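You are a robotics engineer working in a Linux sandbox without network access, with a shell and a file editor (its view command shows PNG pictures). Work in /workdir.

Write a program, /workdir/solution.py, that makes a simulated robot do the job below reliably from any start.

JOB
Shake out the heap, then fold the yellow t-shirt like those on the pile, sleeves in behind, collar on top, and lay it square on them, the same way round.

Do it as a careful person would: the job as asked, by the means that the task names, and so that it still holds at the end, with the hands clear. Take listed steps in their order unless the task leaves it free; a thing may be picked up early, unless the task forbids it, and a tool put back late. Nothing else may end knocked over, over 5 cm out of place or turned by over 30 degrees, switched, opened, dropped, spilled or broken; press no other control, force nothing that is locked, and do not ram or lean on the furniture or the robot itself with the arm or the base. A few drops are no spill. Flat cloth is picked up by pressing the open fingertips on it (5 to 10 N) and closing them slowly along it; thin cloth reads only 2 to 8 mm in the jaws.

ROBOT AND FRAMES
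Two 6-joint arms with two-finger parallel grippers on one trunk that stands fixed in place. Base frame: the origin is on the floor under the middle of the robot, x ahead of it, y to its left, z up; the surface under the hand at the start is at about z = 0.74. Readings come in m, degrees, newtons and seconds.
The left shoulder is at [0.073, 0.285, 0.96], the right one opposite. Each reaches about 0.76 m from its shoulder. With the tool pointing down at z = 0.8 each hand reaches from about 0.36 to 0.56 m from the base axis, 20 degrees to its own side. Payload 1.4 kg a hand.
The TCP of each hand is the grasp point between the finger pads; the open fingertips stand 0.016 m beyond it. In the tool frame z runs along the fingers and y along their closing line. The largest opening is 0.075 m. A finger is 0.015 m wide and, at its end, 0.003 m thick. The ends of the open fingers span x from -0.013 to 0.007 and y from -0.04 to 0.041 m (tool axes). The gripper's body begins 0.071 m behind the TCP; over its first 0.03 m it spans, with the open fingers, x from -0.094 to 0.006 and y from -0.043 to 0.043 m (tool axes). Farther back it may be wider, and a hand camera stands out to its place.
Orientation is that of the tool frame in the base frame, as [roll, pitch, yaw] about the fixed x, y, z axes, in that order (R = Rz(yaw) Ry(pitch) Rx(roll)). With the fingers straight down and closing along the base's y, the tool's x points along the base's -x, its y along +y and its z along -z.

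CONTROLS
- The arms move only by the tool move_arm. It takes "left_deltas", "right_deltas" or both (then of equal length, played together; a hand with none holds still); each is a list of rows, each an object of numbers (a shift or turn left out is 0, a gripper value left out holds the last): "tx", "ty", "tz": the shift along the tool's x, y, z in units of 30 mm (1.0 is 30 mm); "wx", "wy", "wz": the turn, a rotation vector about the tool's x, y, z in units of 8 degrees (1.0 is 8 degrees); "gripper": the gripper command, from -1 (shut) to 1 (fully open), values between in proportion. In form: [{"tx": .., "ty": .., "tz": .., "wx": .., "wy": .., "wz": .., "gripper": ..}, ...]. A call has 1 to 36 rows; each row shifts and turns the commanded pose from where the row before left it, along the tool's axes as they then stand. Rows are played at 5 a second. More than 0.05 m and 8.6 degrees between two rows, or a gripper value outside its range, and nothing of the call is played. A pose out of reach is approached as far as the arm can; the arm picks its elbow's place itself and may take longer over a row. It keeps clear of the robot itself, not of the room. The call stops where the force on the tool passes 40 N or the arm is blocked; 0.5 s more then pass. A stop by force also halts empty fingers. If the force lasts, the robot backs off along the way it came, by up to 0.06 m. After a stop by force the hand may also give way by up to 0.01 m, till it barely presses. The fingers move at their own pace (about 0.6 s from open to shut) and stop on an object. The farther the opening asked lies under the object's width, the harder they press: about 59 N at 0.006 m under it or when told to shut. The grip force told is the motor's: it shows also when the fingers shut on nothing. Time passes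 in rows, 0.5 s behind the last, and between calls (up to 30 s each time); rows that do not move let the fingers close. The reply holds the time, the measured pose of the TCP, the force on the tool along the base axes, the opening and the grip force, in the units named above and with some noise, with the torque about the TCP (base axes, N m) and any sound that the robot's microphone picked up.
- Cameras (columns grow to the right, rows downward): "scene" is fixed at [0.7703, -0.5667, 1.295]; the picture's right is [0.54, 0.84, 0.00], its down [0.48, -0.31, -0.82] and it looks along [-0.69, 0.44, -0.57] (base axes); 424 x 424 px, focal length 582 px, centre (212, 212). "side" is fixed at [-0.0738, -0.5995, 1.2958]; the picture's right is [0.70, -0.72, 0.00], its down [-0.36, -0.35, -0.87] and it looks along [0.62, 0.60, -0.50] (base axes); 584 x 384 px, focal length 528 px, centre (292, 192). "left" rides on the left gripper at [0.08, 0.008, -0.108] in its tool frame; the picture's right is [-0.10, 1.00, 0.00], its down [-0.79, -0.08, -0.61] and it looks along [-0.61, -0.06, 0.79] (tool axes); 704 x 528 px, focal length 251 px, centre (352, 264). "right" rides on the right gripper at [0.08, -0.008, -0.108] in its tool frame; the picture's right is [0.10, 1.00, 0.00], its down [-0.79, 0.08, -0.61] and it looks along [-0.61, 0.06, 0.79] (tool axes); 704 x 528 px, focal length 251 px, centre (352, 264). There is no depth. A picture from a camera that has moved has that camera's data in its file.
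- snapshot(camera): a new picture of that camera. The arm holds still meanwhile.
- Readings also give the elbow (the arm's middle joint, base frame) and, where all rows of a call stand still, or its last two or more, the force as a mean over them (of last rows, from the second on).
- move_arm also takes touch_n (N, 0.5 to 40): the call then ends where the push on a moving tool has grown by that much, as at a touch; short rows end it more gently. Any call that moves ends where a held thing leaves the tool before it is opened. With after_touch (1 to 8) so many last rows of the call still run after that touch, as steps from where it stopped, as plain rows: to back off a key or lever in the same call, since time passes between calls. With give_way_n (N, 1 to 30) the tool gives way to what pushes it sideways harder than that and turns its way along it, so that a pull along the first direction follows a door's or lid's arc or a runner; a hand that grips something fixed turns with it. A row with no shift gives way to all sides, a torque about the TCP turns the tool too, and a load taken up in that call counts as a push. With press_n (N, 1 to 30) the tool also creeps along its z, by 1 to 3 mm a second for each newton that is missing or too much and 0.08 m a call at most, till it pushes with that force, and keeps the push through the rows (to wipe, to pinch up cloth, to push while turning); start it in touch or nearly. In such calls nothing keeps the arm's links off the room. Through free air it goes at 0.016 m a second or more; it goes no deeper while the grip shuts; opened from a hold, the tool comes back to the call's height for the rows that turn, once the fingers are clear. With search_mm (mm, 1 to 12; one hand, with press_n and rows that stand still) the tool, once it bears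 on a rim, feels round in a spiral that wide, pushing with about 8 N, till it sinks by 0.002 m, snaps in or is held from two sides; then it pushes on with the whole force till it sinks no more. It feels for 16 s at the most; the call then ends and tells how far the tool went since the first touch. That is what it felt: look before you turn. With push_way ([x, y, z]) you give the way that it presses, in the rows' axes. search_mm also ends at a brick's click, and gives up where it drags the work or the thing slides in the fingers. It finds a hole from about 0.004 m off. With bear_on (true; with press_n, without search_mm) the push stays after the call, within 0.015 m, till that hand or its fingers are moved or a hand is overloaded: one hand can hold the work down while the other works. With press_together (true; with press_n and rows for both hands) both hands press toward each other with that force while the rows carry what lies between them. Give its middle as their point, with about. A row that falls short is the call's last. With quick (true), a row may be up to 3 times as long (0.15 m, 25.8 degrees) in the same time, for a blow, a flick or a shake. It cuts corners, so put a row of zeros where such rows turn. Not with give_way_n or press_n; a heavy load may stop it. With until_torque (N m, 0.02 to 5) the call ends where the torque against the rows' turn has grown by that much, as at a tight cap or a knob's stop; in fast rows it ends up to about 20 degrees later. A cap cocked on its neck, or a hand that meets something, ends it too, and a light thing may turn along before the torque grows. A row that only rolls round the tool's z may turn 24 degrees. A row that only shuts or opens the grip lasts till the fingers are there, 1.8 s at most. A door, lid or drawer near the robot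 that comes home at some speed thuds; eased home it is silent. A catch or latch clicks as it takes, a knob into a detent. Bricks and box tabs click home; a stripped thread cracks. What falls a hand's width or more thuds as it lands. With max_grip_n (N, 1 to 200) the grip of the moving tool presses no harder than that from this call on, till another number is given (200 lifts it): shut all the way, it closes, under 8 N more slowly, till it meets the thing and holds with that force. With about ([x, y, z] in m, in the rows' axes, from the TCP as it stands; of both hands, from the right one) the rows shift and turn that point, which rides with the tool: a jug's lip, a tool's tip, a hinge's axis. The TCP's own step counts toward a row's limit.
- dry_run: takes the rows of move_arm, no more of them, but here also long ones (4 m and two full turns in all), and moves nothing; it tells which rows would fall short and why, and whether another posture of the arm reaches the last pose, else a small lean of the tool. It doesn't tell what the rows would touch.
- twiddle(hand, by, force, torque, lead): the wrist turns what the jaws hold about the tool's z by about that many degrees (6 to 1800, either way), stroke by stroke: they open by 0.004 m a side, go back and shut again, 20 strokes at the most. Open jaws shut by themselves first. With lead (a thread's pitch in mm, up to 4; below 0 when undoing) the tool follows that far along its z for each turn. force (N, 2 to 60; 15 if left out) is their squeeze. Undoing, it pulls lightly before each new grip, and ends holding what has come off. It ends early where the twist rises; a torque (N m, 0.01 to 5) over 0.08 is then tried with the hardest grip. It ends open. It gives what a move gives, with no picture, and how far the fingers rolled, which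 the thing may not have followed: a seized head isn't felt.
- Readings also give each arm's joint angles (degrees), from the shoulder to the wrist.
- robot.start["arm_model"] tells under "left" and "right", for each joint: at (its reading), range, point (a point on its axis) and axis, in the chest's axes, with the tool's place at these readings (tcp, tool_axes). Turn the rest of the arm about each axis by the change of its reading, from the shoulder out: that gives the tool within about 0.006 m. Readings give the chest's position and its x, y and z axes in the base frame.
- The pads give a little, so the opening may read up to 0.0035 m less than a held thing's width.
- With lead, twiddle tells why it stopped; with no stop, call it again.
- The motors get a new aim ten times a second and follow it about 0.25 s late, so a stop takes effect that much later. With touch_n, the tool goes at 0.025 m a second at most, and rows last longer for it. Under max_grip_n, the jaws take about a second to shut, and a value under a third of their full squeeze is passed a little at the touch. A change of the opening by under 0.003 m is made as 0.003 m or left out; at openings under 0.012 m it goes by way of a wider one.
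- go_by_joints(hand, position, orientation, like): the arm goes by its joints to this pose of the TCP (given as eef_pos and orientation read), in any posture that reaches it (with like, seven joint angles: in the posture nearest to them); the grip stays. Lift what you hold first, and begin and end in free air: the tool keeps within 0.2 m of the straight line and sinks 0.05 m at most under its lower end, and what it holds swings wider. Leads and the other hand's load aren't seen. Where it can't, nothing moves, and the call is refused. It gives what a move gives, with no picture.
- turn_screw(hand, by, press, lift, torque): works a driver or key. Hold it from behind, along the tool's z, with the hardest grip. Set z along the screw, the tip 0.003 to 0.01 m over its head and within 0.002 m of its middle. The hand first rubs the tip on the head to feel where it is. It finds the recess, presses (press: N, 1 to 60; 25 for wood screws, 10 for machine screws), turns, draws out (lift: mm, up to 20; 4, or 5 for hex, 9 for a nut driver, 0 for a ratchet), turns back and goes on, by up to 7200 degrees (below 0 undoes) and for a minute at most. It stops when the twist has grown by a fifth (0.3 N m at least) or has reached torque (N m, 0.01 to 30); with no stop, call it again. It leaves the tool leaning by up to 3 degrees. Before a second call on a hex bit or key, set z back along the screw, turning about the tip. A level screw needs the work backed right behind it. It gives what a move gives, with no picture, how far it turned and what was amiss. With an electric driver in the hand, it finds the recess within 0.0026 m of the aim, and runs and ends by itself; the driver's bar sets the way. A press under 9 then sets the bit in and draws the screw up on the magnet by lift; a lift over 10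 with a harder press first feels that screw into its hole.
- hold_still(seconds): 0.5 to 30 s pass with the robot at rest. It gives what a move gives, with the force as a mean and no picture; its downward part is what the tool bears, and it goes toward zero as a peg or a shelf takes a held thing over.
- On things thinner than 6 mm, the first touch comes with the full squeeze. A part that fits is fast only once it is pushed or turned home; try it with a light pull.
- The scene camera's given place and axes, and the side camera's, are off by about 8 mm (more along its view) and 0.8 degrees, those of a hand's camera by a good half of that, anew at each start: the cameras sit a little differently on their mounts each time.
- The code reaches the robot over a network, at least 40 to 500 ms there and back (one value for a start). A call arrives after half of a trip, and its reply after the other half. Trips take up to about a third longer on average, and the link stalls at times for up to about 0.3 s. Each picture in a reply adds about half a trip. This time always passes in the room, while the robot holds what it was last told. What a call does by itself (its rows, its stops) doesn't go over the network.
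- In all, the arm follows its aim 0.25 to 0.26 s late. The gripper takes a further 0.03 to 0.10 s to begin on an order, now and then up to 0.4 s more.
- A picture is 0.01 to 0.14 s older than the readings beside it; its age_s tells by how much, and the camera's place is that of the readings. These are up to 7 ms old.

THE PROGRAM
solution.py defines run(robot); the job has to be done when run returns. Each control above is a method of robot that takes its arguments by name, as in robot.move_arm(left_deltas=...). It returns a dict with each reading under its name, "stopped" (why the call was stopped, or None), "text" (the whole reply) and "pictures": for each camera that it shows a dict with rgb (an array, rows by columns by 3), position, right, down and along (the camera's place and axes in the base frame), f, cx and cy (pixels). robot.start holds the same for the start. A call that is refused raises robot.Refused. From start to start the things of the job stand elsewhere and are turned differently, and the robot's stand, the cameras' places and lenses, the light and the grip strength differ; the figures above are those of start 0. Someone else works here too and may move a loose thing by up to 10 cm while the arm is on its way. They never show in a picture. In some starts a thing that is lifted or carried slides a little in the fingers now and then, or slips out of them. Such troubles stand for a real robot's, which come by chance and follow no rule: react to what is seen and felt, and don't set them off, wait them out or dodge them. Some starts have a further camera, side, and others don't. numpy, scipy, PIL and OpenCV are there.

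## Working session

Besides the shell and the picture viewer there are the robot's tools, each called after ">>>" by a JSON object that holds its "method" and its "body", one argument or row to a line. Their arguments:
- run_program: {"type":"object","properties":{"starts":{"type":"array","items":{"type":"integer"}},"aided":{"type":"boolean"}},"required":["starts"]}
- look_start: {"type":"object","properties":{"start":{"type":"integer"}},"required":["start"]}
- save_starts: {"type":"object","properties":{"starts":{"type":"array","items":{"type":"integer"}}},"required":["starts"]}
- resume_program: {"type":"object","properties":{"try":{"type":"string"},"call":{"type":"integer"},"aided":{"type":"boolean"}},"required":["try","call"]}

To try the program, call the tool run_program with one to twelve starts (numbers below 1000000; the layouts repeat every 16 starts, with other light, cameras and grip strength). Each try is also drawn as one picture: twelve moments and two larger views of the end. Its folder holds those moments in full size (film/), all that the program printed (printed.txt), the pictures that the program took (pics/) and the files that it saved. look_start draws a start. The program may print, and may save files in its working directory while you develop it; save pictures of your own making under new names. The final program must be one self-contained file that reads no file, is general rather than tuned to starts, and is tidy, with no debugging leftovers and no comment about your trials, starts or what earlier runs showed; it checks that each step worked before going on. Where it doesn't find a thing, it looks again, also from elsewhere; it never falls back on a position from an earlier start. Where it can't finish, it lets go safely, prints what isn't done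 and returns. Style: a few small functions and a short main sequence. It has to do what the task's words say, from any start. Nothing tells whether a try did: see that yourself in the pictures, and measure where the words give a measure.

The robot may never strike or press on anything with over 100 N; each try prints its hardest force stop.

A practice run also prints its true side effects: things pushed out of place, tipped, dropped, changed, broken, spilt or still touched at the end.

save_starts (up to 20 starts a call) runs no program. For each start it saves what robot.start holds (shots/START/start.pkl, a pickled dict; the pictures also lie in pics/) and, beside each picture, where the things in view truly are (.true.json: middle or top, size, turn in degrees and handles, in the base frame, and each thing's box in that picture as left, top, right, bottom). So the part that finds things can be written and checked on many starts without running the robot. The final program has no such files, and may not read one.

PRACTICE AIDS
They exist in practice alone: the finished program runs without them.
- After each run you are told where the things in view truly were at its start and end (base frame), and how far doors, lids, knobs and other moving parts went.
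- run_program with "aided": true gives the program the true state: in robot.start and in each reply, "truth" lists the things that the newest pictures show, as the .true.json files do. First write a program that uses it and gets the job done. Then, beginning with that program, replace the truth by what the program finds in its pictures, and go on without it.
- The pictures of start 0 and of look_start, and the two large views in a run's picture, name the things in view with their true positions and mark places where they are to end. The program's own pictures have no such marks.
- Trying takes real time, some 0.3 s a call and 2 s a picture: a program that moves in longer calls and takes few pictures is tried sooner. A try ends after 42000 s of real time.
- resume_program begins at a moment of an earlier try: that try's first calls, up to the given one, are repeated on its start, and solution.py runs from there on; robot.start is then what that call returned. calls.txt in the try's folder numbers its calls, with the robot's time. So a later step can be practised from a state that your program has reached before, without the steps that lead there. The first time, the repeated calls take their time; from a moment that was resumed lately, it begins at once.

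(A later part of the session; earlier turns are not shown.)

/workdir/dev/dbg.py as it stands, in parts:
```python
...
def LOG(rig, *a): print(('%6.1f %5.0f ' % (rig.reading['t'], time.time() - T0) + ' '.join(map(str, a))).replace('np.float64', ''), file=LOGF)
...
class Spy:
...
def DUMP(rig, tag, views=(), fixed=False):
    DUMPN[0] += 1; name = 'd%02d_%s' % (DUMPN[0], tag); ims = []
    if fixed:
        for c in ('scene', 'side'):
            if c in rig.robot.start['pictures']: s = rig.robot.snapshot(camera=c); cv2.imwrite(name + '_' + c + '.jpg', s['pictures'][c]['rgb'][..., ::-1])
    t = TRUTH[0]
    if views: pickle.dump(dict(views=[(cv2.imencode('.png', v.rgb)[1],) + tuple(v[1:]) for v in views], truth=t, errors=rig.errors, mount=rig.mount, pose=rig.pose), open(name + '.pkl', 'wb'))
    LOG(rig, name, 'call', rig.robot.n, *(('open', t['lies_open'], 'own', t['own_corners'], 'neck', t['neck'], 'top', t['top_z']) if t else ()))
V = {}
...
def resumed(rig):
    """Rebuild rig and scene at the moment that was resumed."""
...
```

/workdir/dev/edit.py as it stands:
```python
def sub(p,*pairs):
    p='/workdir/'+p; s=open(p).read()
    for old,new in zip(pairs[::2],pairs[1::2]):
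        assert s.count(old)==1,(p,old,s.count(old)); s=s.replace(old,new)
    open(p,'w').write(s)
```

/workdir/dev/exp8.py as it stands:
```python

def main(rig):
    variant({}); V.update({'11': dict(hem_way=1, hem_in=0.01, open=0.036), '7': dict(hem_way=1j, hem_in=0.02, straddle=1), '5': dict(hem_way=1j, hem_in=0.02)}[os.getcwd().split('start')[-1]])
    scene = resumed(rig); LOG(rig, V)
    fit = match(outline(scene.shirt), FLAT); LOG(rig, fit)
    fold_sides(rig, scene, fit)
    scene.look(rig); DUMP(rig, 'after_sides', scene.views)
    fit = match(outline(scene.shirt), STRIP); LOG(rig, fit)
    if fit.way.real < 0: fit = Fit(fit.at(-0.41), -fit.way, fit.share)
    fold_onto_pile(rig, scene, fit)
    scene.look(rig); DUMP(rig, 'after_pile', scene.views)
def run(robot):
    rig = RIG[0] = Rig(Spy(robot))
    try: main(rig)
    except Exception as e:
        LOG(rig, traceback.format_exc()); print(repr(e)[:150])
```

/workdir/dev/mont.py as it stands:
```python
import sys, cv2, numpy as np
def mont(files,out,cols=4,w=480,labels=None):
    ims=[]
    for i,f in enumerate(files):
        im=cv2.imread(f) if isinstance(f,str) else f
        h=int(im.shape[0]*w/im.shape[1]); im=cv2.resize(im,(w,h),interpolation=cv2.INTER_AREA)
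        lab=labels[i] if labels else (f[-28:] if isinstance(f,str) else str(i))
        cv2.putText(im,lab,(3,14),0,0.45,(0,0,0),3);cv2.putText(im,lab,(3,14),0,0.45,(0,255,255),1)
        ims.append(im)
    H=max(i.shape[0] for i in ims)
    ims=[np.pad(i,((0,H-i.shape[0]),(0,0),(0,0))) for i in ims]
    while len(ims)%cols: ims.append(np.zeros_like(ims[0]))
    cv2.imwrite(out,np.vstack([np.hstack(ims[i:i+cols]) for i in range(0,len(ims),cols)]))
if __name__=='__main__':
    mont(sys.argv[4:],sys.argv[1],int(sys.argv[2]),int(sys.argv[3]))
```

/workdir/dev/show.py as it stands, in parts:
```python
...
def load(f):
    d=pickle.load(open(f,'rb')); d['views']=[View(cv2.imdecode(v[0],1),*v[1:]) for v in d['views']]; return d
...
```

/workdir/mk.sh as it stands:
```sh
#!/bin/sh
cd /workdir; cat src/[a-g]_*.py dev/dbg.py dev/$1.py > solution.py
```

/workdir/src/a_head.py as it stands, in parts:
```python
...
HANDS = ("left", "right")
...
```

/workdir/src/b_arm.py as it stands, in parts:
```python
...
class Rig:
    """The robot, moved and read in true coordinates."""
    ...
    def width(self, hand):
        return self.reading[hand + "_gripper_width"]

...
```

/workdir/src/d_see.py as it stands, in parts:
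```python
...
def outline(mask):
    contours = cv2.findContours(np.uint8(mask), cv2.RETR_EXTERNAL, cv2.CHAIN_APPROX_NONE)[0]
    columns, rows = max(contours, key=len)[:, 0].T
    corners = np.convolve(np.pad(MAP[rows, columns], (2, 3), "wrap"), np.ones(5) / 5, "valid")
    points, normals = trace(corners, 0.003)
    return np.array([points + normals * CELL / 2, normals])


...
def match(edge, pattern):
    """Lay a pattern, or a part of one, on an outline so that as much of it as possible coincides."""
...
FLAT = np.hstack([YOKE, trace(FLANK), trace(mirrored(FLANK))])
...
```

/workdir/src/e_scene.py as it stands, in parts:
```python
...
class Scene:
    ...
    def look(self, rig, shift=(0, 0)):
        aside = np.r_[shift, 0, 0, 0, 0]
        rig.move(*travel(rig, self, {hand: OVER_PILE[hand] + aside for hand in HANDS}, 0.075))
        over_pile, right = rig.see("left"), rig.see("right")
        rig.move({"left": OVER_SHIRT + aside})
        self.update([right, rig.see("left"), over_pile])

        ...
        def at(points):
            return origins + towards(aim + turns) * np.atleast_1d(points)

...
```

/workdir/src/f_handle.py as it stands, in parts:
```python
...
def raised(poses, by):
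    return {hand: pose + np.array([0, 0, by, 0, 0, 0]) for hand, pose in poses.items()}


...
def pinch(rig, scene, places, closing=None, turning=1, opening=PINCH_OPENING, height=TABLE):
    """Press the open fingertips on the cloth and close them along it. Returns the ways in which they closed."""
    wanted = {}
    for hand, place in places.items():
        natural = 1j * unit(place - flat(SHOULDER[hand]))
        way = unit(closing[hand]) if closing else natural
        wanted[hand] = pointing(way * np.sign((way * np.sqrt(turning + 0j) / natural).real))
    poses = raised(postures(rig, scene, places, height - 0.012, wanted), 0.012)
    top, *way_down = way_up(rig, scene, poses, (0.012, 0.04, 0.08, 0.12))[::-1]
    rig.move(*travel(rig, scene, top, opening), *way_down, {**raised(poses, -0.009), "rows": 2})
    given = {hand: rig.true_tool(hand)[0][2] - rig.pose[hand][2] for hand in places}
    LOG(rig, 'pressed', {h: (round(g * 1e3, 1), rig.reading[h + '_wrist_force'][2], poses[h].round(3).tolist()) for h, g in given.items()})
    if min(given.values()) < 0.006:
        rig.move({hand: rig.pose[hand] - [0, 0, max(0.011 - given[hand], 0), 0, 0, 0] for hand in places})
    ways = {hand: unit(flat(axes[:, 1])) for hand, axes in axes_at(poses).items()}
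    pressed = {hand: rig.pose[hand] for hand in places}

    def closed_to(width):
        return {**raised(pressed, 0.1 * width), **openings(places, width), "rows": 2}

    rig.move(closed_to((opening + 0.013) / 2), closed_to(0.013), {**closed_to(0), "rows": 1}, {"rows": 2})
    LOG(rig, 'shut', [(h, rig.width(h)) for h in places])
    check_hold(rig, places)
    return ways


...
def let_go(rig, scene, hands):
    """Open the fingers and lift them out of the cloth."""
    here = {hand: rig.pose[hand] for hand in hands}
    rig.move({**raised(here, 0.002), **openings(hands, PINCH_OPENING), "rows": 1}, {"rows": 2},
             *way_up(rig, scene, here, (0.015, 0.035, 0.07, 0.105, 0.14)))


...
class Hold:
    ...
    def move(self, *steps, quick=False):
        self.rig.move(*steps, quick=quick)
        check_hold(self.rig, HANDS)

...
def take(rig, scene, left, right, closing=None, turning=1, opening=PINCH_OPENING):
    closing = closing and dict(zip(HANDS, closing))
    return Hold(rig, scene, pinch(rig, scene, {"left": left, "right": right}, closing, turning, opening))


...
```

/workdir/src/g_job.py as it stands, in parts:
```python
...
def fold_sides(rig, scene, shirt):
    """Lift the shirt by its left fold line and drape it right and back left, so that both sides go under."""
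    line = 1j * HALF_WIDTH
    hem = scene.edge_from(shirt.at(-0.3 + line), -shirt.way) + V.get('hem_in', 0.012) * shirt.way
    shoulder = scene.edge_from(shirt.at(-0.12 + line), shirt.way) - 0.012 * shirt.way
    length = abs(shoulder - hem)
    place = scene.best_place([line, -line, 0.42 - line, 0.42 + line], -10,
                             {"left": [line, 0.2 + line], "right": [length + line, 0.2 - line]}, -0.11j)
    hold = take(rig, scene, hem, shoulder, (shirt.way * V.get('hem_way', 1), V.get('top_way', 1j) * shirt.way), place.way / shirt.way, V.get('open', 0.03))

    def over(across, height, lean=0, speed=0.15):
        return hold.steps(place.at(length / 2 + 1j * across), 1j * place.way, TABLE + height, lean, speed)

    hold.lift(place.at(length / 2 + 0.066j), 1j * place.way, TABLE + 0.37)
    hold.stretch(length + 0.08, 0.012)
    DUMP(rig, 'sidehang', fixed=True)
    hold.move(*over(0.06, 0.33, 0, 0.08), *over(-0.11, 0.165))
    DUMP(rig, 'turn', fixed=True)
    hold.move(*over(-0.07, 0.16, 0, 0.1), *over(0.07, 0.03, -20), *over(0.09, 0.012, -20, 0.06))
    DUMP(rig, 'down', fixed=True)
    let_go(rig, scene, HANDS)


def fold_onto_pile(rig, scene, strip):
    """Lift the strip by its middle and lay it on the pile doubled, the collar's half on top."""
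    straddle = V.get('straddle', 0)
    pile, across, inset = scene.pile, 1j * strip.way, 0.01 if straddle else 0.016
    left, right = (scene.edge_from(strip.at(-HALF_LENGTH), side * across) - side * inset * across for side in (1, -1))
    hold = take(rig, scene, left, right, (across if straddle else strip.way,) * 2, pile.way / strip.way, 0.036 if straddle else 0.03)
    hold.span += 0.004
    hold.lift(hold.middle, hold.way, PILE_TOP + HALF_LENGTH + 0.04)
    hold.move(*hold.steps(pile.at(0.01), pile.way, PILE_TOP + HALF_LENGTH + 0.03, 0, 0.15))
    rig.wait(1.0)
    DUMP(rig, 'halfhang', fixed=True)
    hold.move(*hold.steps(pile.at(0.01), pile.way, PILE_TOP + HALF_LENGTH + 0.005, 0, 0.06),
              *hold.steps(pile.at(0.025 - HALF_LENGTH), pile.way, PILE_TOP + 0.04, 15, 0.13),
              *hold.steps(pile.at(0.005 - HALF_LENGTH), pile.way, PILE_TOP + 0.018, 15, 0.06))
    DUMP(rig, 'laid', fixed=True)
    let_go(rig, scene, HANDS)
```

```bash
cd /workdir && cat > /tmp/e.py <<'E'
exec(open('dev/edit.py').read())
sub('src/f_handle.py','{**raised(poses, -0.009), "rows": 2})','{**raised(poses, V.get("press", -0.009)), "rows": 2})',
'''    rig.move(closed_to((opening + 0.013) / 2), closed_to(0.013), {**closed_to(0), "rows": 1}, {"rows": 2})''',
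'''    rig.move(*map(closed_to, np.linspace(opening, 0.013, round(opening / 0.01))[1:]), {**closed_to(0), "rows": 1}, {"rows": 2})''')
E
python3 /tmp/e.py; cat > dev/exp9.py <<'E'

def main(rig):
    scene = resumed(rig); fit = match(outline(scene.shirt), FLAT)
    for a, op, press, way in ((-0.33, 0.03, -0.02, 1j), (-0.24, 0.06, -0.009, 1j), (-0.15, 0.045, -0.002, 1j), (-0.30, 0.07, -0.016, 1)):
        V['press'] = press
        try:
            hold = take(rig, scene, fit.at(a + 0.095j), fit.at(a - 0.095j), (way, way), 1, op)
            rig.move(raised(rig.pose, 0.06)); LOG(rig, 'RESULT', a, op, press, way, rig.width('left'), rig.width('right')); DUMP(rig, 'up', fixed=True)
            rig.move(raised(rig.pose, -0.045))
        except Interrupted as e: LOG(rig, e)
        let_go(rig, scene, HANDS)
    scene.look(rig); DUMP(rig, 'after_test', scene.views)
def run(robot):
    rig = RIG[0] = Rig(Spy(robot))
    try: main(rig)
    except Exception as e:
        LOG(rig, traceback.format_exc()); print(repr(e)[:150])
E
./mk.sh exp9
```

```text
(no output)
```

>>> {"method": "resume_program", "body": {
  "try": "009_start11",
  "call": 92,
  "aided": true
}}

```text
start 11: the program ran to its end; ended at 253 s after 27 calls; force stops 0; side effects: none; picture: runs/014_start11/film.png
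truly, at the start (base frame, m): yellow t-shirt middle [0.366, -0.305, 0.772], its own corners (two of the hem, then the upper outer ends) [[0.37, -0.384, 0.741], [0.362, -0.312, 0.741], [0.464, -0.256, 0.741], [0.289, -0.36, 0.741]], the middle of its top edge [0.388, -0.221, 0.745], 21% lying open; folded pink t-shirt middle [0.358, 0.084, 0.771], turned -99.0 degrees; folded blue t-shirt middle [0.367, 0.081, 0.75], turned -102.0 degrees; mini blender base middle [0.589, -0.553, 0.782], turned -90.0 degrees
truly, at the end (base frame, m): yellow t-shirt middle [0.362, -0.246, 0.747], its own corners (two of the hem, then the upper outer ends) [[0.198, -0.403, 0.748], [0.191, -0.099, 0.76], [0.445, -0.028, 0.744], [0.406, -0.437, 0.747]], the middle of its top edge [0.544, -0.258, 0.742], 75% lying open; folded pink t-shirt middle [0.358, 0.084, 0.771], turned -99.0 degrees; folded blue t-shirt middle [0.367, 0.081, 0.75], turned -102.0 degrees
```

```bash
cd /workdir; for d in runs/014*; do cut -c1-170 $d/log.txt; python3 dev/show.py dev/m1.png 5 380 $d/*scene.jpg $d/*after*.pkl; done
```

```text
 189.4     5 resumed /workdir/runs/009_start11 92 True
 198.0    13 pressed {'left': ((25.1), 6.5, [0.255, -0.142, 0.74, -5.797, -9.55, 58.537]), 'right': ((17.7), 17.3, [0.256, -0.332, 0.74, -10.694, -1.277, 6.731])}
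 200.4    32 shut [('left', 0.0026), ('right', 0.0026)]
 201.4    41 RESULT -0.33 0.03 -0.02 1j 0.0026 0.0026
 201.4    41 d01_up call 3 open 0.77 own [[0.188, -0.387, 0.762], [0.239, -0.108, 0.753], [0.439, -0.025, 0.748], [0.429, -0.424, 0.747]] neck [0.571, -0.235, 0.744] top 
 207.2    65 pressed {'left': ((13.4), 3.0, [0.345, -0.141, 0.74, 3.973, 5.744, 55.451]), 'right': ((5.9), 4.3, [0.346, -0.331, 0.74, 0.0, 0.0, 5.486])}
 212.8   103 shut [('left', 0.0038), ('right', 0.0038)]
 213.8   110 RESULT -0.24 0.06 -0.009 1j 0.0038 0.0038
 213.8   110 d02_up call 9 open 0.78 own [[0.17, -0.397, 0.75], [0.219, -0.122, 0.757], [0.44, -0.026, 0.748], [0.409, -0.426, 0.747]] neck [0.558, -0.246, 0.743] top 0.8
 219.7   130 pressed {'left': ((8.8), 0.4, [0.435, -0.141, 0.74, 17.235, 16.822, 43.182]), 'right': ((2.9), 0.2, [0.436, -0.331, 0.74, 0.0, 0.0, 4.223])}
 224.0   164 shut [('left', 0.0042), ('right', 0.0042)]
 225.3   174 RESULT -0.15 0.045 -0.002 1j 0.0042 0.0038
 225.3   174 d03_up call 15 open 0.75 own [[0.164, -0.396, 0.75], [0.217, -0.12, 0.758], [0.433, -0.048, 0.745], [0.408, -0.424, 0.748]] neck [0.533, -0.264, 0.742] top 0
 232.6   198 pressed {'left': ((21.3), 5.2, [0.285, -0.142, 0.74, 2.439, -1.134, -24.813]), 'right': ((13.8), 19.8, [0.286, -0.332, 0.74, 0.605, -1.878, -72.284])}
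 238.2   238 shut [('left', 0.0038), ('right', 0.0045)]
 239.2   245 RESULT -0.3 0.07 -0.016 1 0.0038 0.0045
 239.2   245 d04_up call 20 open 0.71 own [[0.213, -0.401, 0.746], [0.235, -0.117, 0.765], [0.445, -0.029, 0.745], [0.406, -0.437, 0.747]] neck [0.542, -0.258, 0.742] top
 252.7   267 d05_after_test call 27 open 0.75 own [[0.198, -0.403, 0.748], [0.191, -0.099, 0.76], [0.445, -0.028, 0.744], [0.406, -0.437, 0.747]] neck [0.544, -0.258, 0.7[ WARN:0@0.577] global loadsave.cpp:275 findDecoder imread_('runs/014_start11/*scene.jpg'): can't open/read file: check file path/integrity
Traceback (most recent call last):
  File "/workdir/dev/show.py", line 19, in <module>
    fs=sys.argv[4:]; mont([top(f) if f.endswith('pkl') else f for f in fs],sys.argv[1],int(sys.argv[2]),int(sys.argv[3]),[f.split('/')[-2][9:]+' '+f.split('/')[-1][:-4] for f in fs])
                     ~~~~^^^^^^^^^^^^^^^^^^^^^^^^^^^^^^^^^^^^^^^^^^^^^^^^^^^^^^^^^^^^^^^^^^^^^^^^^^^^^^^^^^^^^^^^^^^^^^^^^^^^^^^^^^^^^^^^^^^^^^^^^^^^^^^^^^^^^^^^^^^^^^^^^^^^^^^^^^^^^
  File "/workdir/dev/mont.py", line 6, in mont
    h=int(im.shape[0]*w/im.shape[1]); im=cv2.resize(im,(w,h),interpolation=cv2.INTER_AREA)
          ^^^^^^^^
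AttributeError: 'NoneType' object has no attribute 'shape'
```

```bash
cd /workdir && sed -i "s/            if c in rig.robot.start\['pictures'\]: s = rig.robot.snapshot(camera=c); cv2.imwrite(name + '_' + c + '.jpg', s\['pictures'\]\[c\]\['rgb'\]\[..., ::-1\])/            try: s = rig.robot.snapshot(camera=c); cv2.imwrite(name + '_' + c + '.jpg', s['pictures'][c]['rgb'][..., ::-1])\n            except Exception: pass/" dev/dbg.py; grep -n "snapshot(camera=c)" -A1 dev/dbg.py; ls runs/014_start11/film; grep _up runs/014_start11/log.txt | cut -c1-250
```

```text
26:            try: s = rig.robot.snapshot(camera=c); cv2.imwrite(name + '_' + c + '.jpg', s['pictures'][c]['rgb'][..., ::-1])
27-            except Exception: pass
00_182s.png
01_198s.png
02_198s.png
03_213s.png
04_213s.png
05_224s.png
06_224s.png
07_238s.png
08_238s.png
09_253s.png
10_253s.png
11_253s.png
 201.4    41 d01_up call 3 open 0.77 own [[0.188, -0.387, 0.762], [0.239, -0.108, 0.753], [0.439, -0.025, 0.748], [0.429, -0.424, 0.747]] neck [0.571, -0.235, 0.744] top 0.795
 213.8   110 d02_up call 9 open 0.78 own [[0.17, -0.397, 0.75], [0.219, -0.122, 0.757], [0.44, -0.026, 0.748], [0.409, -0.426, 0.747]] neck [0.558, -0.246, 0.743] top 0.812
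 225.3   174 d03_up call 15 open 0.75 own [[0.164, -0.396, 0.75], [0.217, -0.12, 0.758], [0.433, -0.048, 0.745], [0.408, -0.424, 0.748]] neck [0.533, -0.264, 0.742] top 0.816
 239.2   245 d04_up call 20 open 0.71 own [[0.213, -0.401, 0.746], [0.235, -0.117, 0.765], [0.445, -0.029, 0.745], [0.406, -0.437, 0.747]] neck [0.542, -0.258, 0.742] top 0.819
```

View /workdir/runs/014_start11/film.png

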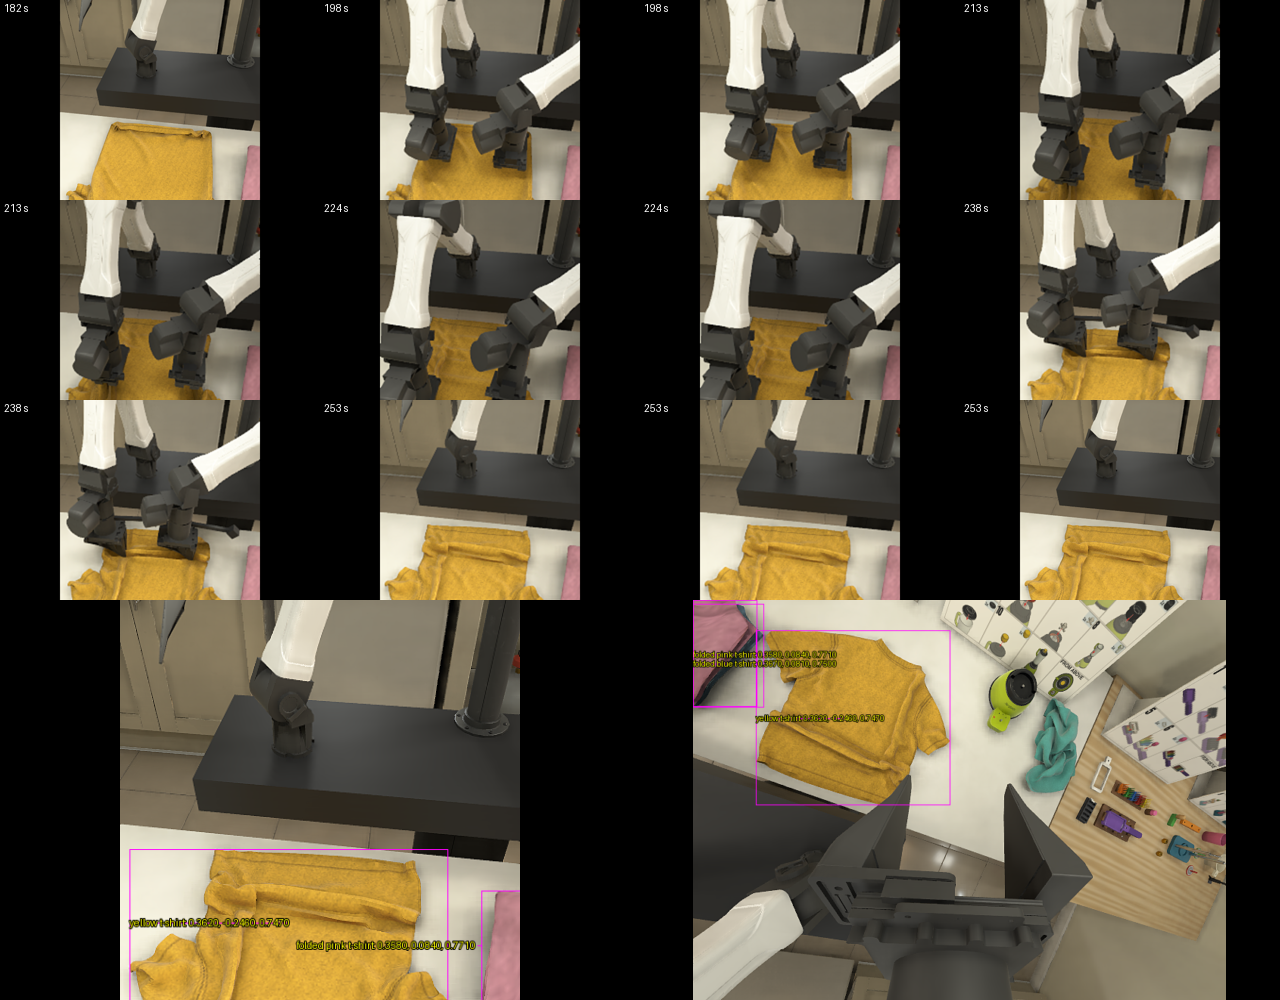

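```bash
cd /workdir && sed -i "s/variant({}).*/V.update(hem_way=1j, hem_in=0.042, open=0.036)/" dev/exp8.py && ./mk.sh exp8 && cat > dev/res.sh <<'E'
#!/bin/sh
# usage: res.sh 015 [cols width] -> log + montage of a resumed try
cd /workdir; for d in runs/$1*; do grep -v "^ *File\|~~\|\^^" $d/log.txt | sed -E 's/ own .* top / top /; s/np.complex128//g; s/([0-9]\.[0-9]{3})[0-9]+/\1/g' | cut -c1-150; python3 dev/show.py dev/m1.png ${2:-4} ${3:-400} $(ls $d/d*.jpg $d/d*.pkl 2>/dev/null| sort); done
E
chmod +x dev/res.sh
```

```text
(no output)
```

>>> {"method": "resume_program", "body": {
  "try": "009_start11",
  "call": 92,
  "aided": true
}}

```text
start 11: the program ran to its end; ended at 251 s after 29 calls; force stops 0; side effects: kid tee is still touched; picture: runs/015_start11/film.png
truly, at the start (base frame, m): yellow t-shirt middle [0.366, -0.305, 0.772], its own corners (two of the hem, then the upper outer ends) [[0.37, -0.384, 0.741], [0.362, -0.312, 0.741], [0.464, -0.256, 0.741], [0.289, -0.36, 0.741]], the middle of its top edge [0.388, -0.221, 0.745], 21% lying open; folded pink t-shirt middle [0.358, 0.084, 0.771], turned -99.0 degrees; folded blue t-shirt middle [0.367, 0.081, 0.75], turned -102.0 degrees; mini blender base middle [0.589, -0.553, 0.782], turned -90.0 degrees
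truly, at the end (base frame, m): yellow t-shirt middle [0.369, -0.26, 0.902], its own corners (two of the hem, then the upper outer ends) [[0.344, -0.328, 0.829], [0.28, -0.21, 0.788], [0.374, -0.247, 0.743], [0.355, -0.258, 0.849]], the middle of its top edge [0.389, -0.294, 0.844], 14% lying open; folded pink t-shirt middle [0.358, 0.084, 0.771], turned -99.0 degrees; folded blue t-shirt middle [0.367, 0.081, 0.75], turned -102.0 degrees; leaflet middle [0.774, -0.038, 0.873], turned -90.0 degrees
Interrupted('the cloth is not in the fingers')
```

```bash
cd /workdir; dev/res.sh 015
```

```text
 189.4     4 resumed /workdir/runs/009_start11 92 True
 189.4     4 {'hem_way': 1j, 'hem_in': 0.042, 'open': 0.036}
 189.4     4 Fit(origin=(0.585-0.234j), way=(0.999+0.006j), share=(0.976))
 199.1    13 pressed {'left': ((16.1), 3.8, [0.226, -0.147, 0.74, -8.985, -17.241, 61.925]), 'right': ((4.8), 0.9, [0.546, -0.145, 0.74, 7.956, -2.794
 202.9    40 shut [('left', 0.004), ('right', 0.003)]
 207.8    71 stretch 0.332 0.324 1.7
 208.7    75 stretch 0.344 0.33 1.0
 209.5    80 stretch 0.356 0.334 2.3
 210.4    86 stretch 0.368 0.34 0.8
 211.2    90 stretch 0.38 0.346 2.5
 212.2    96 stretch 0.392 0.349 3.0
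 213.6   104 stretch 0.404 0.351 4.5
 214.4   109 d01_sidehang call 14 open 0.13 top 1.122
 218.2   132 d02_turn call 17 open 0.34 top 0.926
 222.3   161 d03_down call 20 open 0.47 top 0.773
 237.7   181 d04_after_sides call 26 open 0.49 top 0.768
 237.7   181 Fit(origin=(0.590-0.246j), way=(0.985-0.171j), share=(0.924))
 245.7   190 pressed {'left': ((16.8), 3.1, [0.391, -0.141, 0.74, 20.502, -19.218, -41.445]), 'right': ((6.8), 6.6, [0.367, -0.278, 0.74, -1.939, -2.3
 248.0   211 shut [('left', 0.001), ('right', 0.003)]
 251.2   236 Traceback (most recent call last):
    try: main(rig)
    fold_onto_pile(rig, scene, fit)
    hold.lift(hold.middle, hold.way, PILE_TOP + HALF_LENGTH + 0.04)
    self.move(*self.steps(self.middle, self.way, self.height + 0.085), *self.steps(middle, way, height))
    check_hold(self.rig, HANDS)
    raise Interrupted("the cloth is not in the fingers")
<run_path>.Interrupted: the cloth is not in the fingers
```

View /workdir/dev/m1.png

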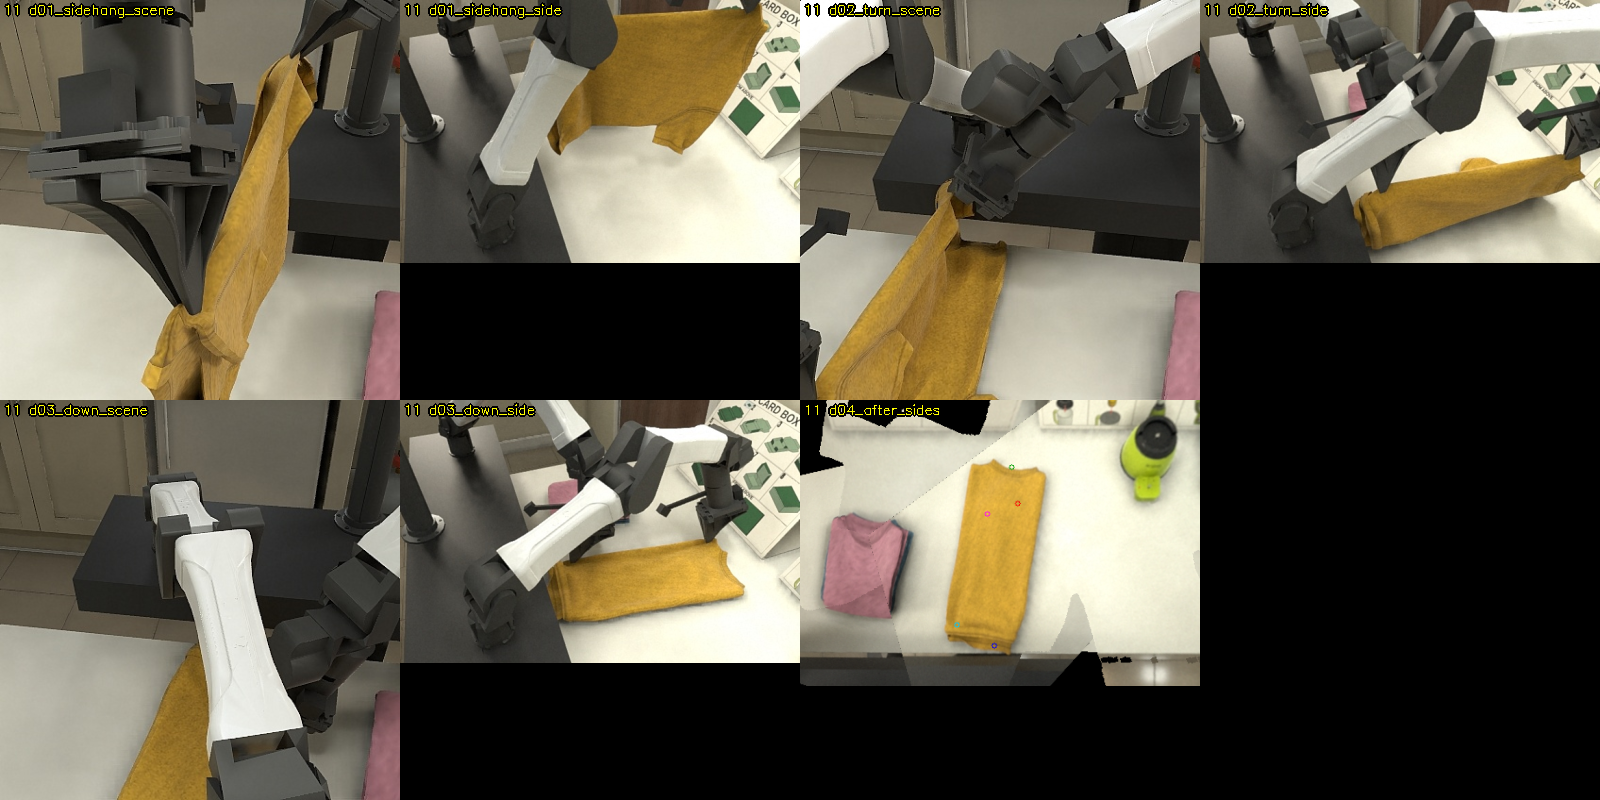

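```bash
cd /workdir && cat > /tmp/e.py <<'E'
exec(open('dev/edit.py').read())
sub('src/g_job.py','*over(-0.11, 0.165))','*over(-0.11, 0.18))','*over(-0.07, 0.16, 0, 0.1)','*over(-0.07, 0.175, 0, 0.1)',
'0.01 if straddle else 0.016','0.01 if straddle else 0.018','0.036 if straddle else 0.03)','0.036 if straddle else 0.045)')
E
python3 /tmp/e.py; ./mk.sh exp8; head -3 runs/015_start11/calls.txt; tail -8 runs/015_start11/calls.txt
```

```text
1 0.1 s snapshot
2 0.3 s snapshot
3 3.0 s move_arm
114 230.3 s move_arm
115 230.4 s snapshot
116 230.6 s snapshot
117 237.7 s move_arm
118 237.8 s snapshot
119 245.7 s move_arm
120 248.0 s move_arm
121 251.2 s move_arm
```

>>> {"method": "resume_program", "body": {
  "try": "009_start11",
  "call": 92,
  "aided": true
}}

```text
start 11: the program ran to its end; ended at 280 s after 41 calls; force stops 0; side effects: none; picture: runs/016_start11/film.png
truly, at the start (base frame, m): yellow t-shirt middle [0.366, -0.305, 0.772], its own corners (two of the hem, then the upper outer ends) [[0.37, -0.384, 0.741], [0.362, -0.312, 0.741], [0.464, -0.256, 0.741], [0.289, -0.36, 0.741]], the middle of its top edge [0.388, -0.221, 0.745], 21% lying open; folded pink t-shirt middle [0.358, 0.084, 0.771], turned -99.0 degrees; folded blue t-shirt middle [0.367, 0.081, 0.75], turned -102.0 degrees; mini blender base middle [0.589, -0.553, 0.782], turned -90.0 degrees
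truly, at the end (base frame, m): yellow t-shirt middle [0.339, 0.094, 0.793], its own corners (two of the hem, then the upper outer ends) [[0.421, 0.01, 0.794], [0.442, 0.17, 0.757], [0.401, 0.106, 0.791], [0.377, 0.108, 0.796]], the middle of its top edge [0.438, 0.072, 0.787], 30% lying open; folded pink t-shirt middle [0.357, 0.084, 0.771], turned -99.0 degrees; folded blue t-shirt middle [0.367, 0.081, 0.75], turned -102.0 degrees
```

```bash
cd /workdir; dev/res.sh 016 | tail -12; d=runs/016_start11; python3 dev/show.py dev/m1.png 3 520 $(ls $d/d0[4-9]*.jpg $d/d*.pkl | sort)
```

```text
 211.3   102 stretch 0.38 0.346 2.3
 212.3   107 stretch 0.392 0.349 4.9
 213.1   115 d01_sidehang call 13 open 0.13 top 1.125
 217.3   138 d02_turn call 16 open 0.32 top 0.94
 221.5   171 d03_down call 19 open 0.51 top 0.772
 237.0   192 d04_after_sides call 25 open 0.52 top 0.771
 237.0   192 Fit(origin=(0.590-0.249j), way=(0.986-0.162j), share=(0.975))
 245.5   204 pressed {'left': ((15.7), 3.0, [0.39, -0.143, 0.74, 12.65, -17.023, -52.552]), 'right': ((7.2), 9.9, [0.366, -0.29, 0.74, 2.309, 6.007, 6
 248.8   238 shut [('left', 0.004), ('right', 0.004)]
 257.3   310 d05_halfhang call 32 open 0.12 top 1.056
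 262.2   355 d06_laid call 35 open 0.29 top 0.826
 279.6   383 d07_after_pile call 41 open 0.3 top 0.816
```

View /workdir/dev/m1.png

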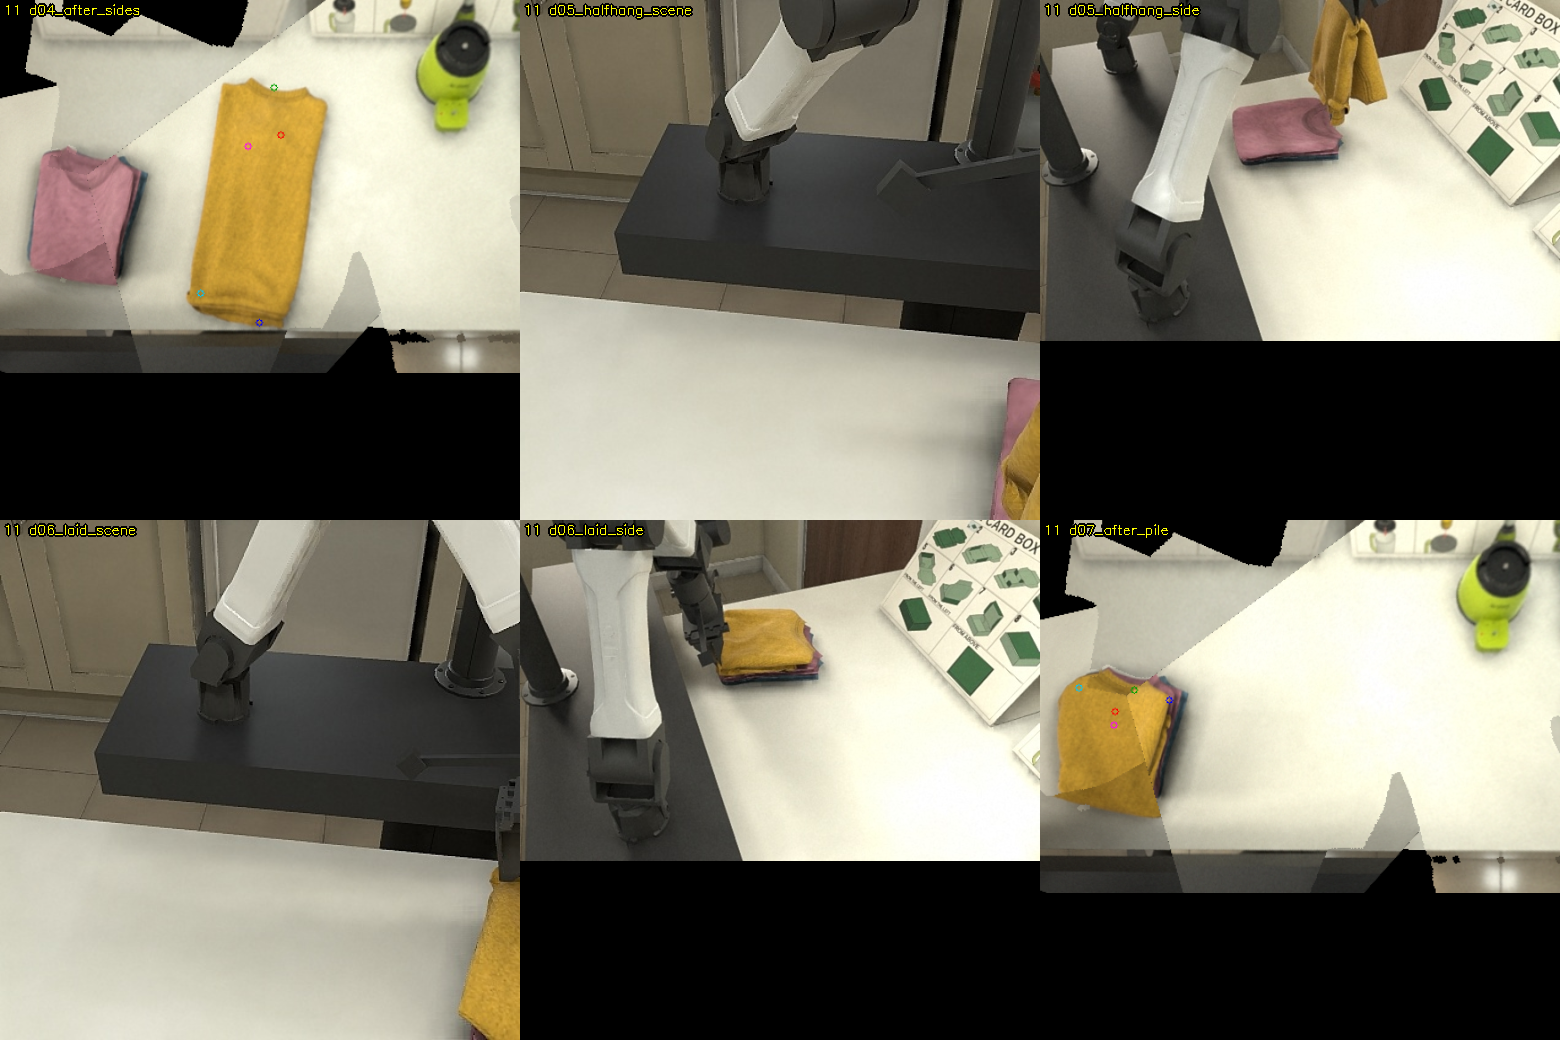

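```bash
cd /workdir && cat > dev/pile.py <<'E'
import sys; sys.path.insert(0,'/workdir/dev')
from show import *
def crop(v,c,z=.79,r=.19,n=480):
    P=(np.array([*c,z])-v.place)@v.axes; u=v.f*P[:2]/P[2]+v.centre; h=v.f*r/P[2]
    M=np.array([[2*h/n,0,u[0]-h],[0,2*h/n,u[1]-h]]); return cv2.warpAffine(v.rgb,M,(n,n),flags=cv2.WARP_INVERSE_MAP|cv2.INTER_CUBIC)[...,::-1].copy()
def ortho(v,c,z,r=.19,n=480):
    X,Y=np.meshgrid(np.linspace(c[0]+r,c[0]-r,n),np.linspace(c[1]+r,c[1]-r,n),indexing='ij'); P=(np.dstack([X,Y,0*X+z])-v.place)@v.axes
    return cv2.remap(v.rgb,np.float32(v.f*P[...,:2]/P[...,2:]+v.centre),None,cv2.INTER_CUBIC)[...,::-1].copy()
if __name__=='__main__':
    ims=[]
    for f in sys.argv[1:]:
        d=load(f); t=d['truth']; print(t); c=t['centre'][:2]
        ims+=[ortho(v,c,.795) for v in d['views']]
    mont(ims,'/workdir/dev/m1.png',3,480)
E
python3 dev/pile.py runs/016_start11/d07_after_pile.pkl; python3 - <<'E'
import cv2,numpy as np
a=cv2.imread('/workdir/dev/m1.png'); b=[cv2.resize(cv2.imread('/workdir/runs/016_start11/'+f)[y:y+160,x:x+160],(480,480),interpolation=cv2.INTER_CUBIC) for f,x,y in (('d05_halfhang_side.jpg',250,0),('d06_laid_side.jpg',180,50))]
cv2.imwrite('/workdir/dev/m1.png',np.vstack([a,np.hstack(b+[0*b[0]])]))
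import pickle
d=pickle.load(open('/workdir/shots/11/start.pkl','rb'))
import json,glob
for t in json.load(open(glob.glob('/workdir/shots/11/pics/*side.true.json')[0])):
    if 'shirt' in str(t): print(t)
E
```

```text
{'name': 'yellow t-shirt', 'centre': [0.339, 0.094, 0.793], 'corners': [[0.228, 0.017, 0.802], [0.409, -0.032, 0.805], [0.453, 0.173, 0.759], [0.262, 0.197, 0.792]], 'top_z': 0.816, 'own_corners': [[0.421, 0.01, 0.794], [0.442, 0.17, 0.757], [0.401, 0.106, 0.791], [0.377, 0.108, 0.796]], 'lies_open': 0.3, 'neck': [0.438, 0.072, 0.787]}
```

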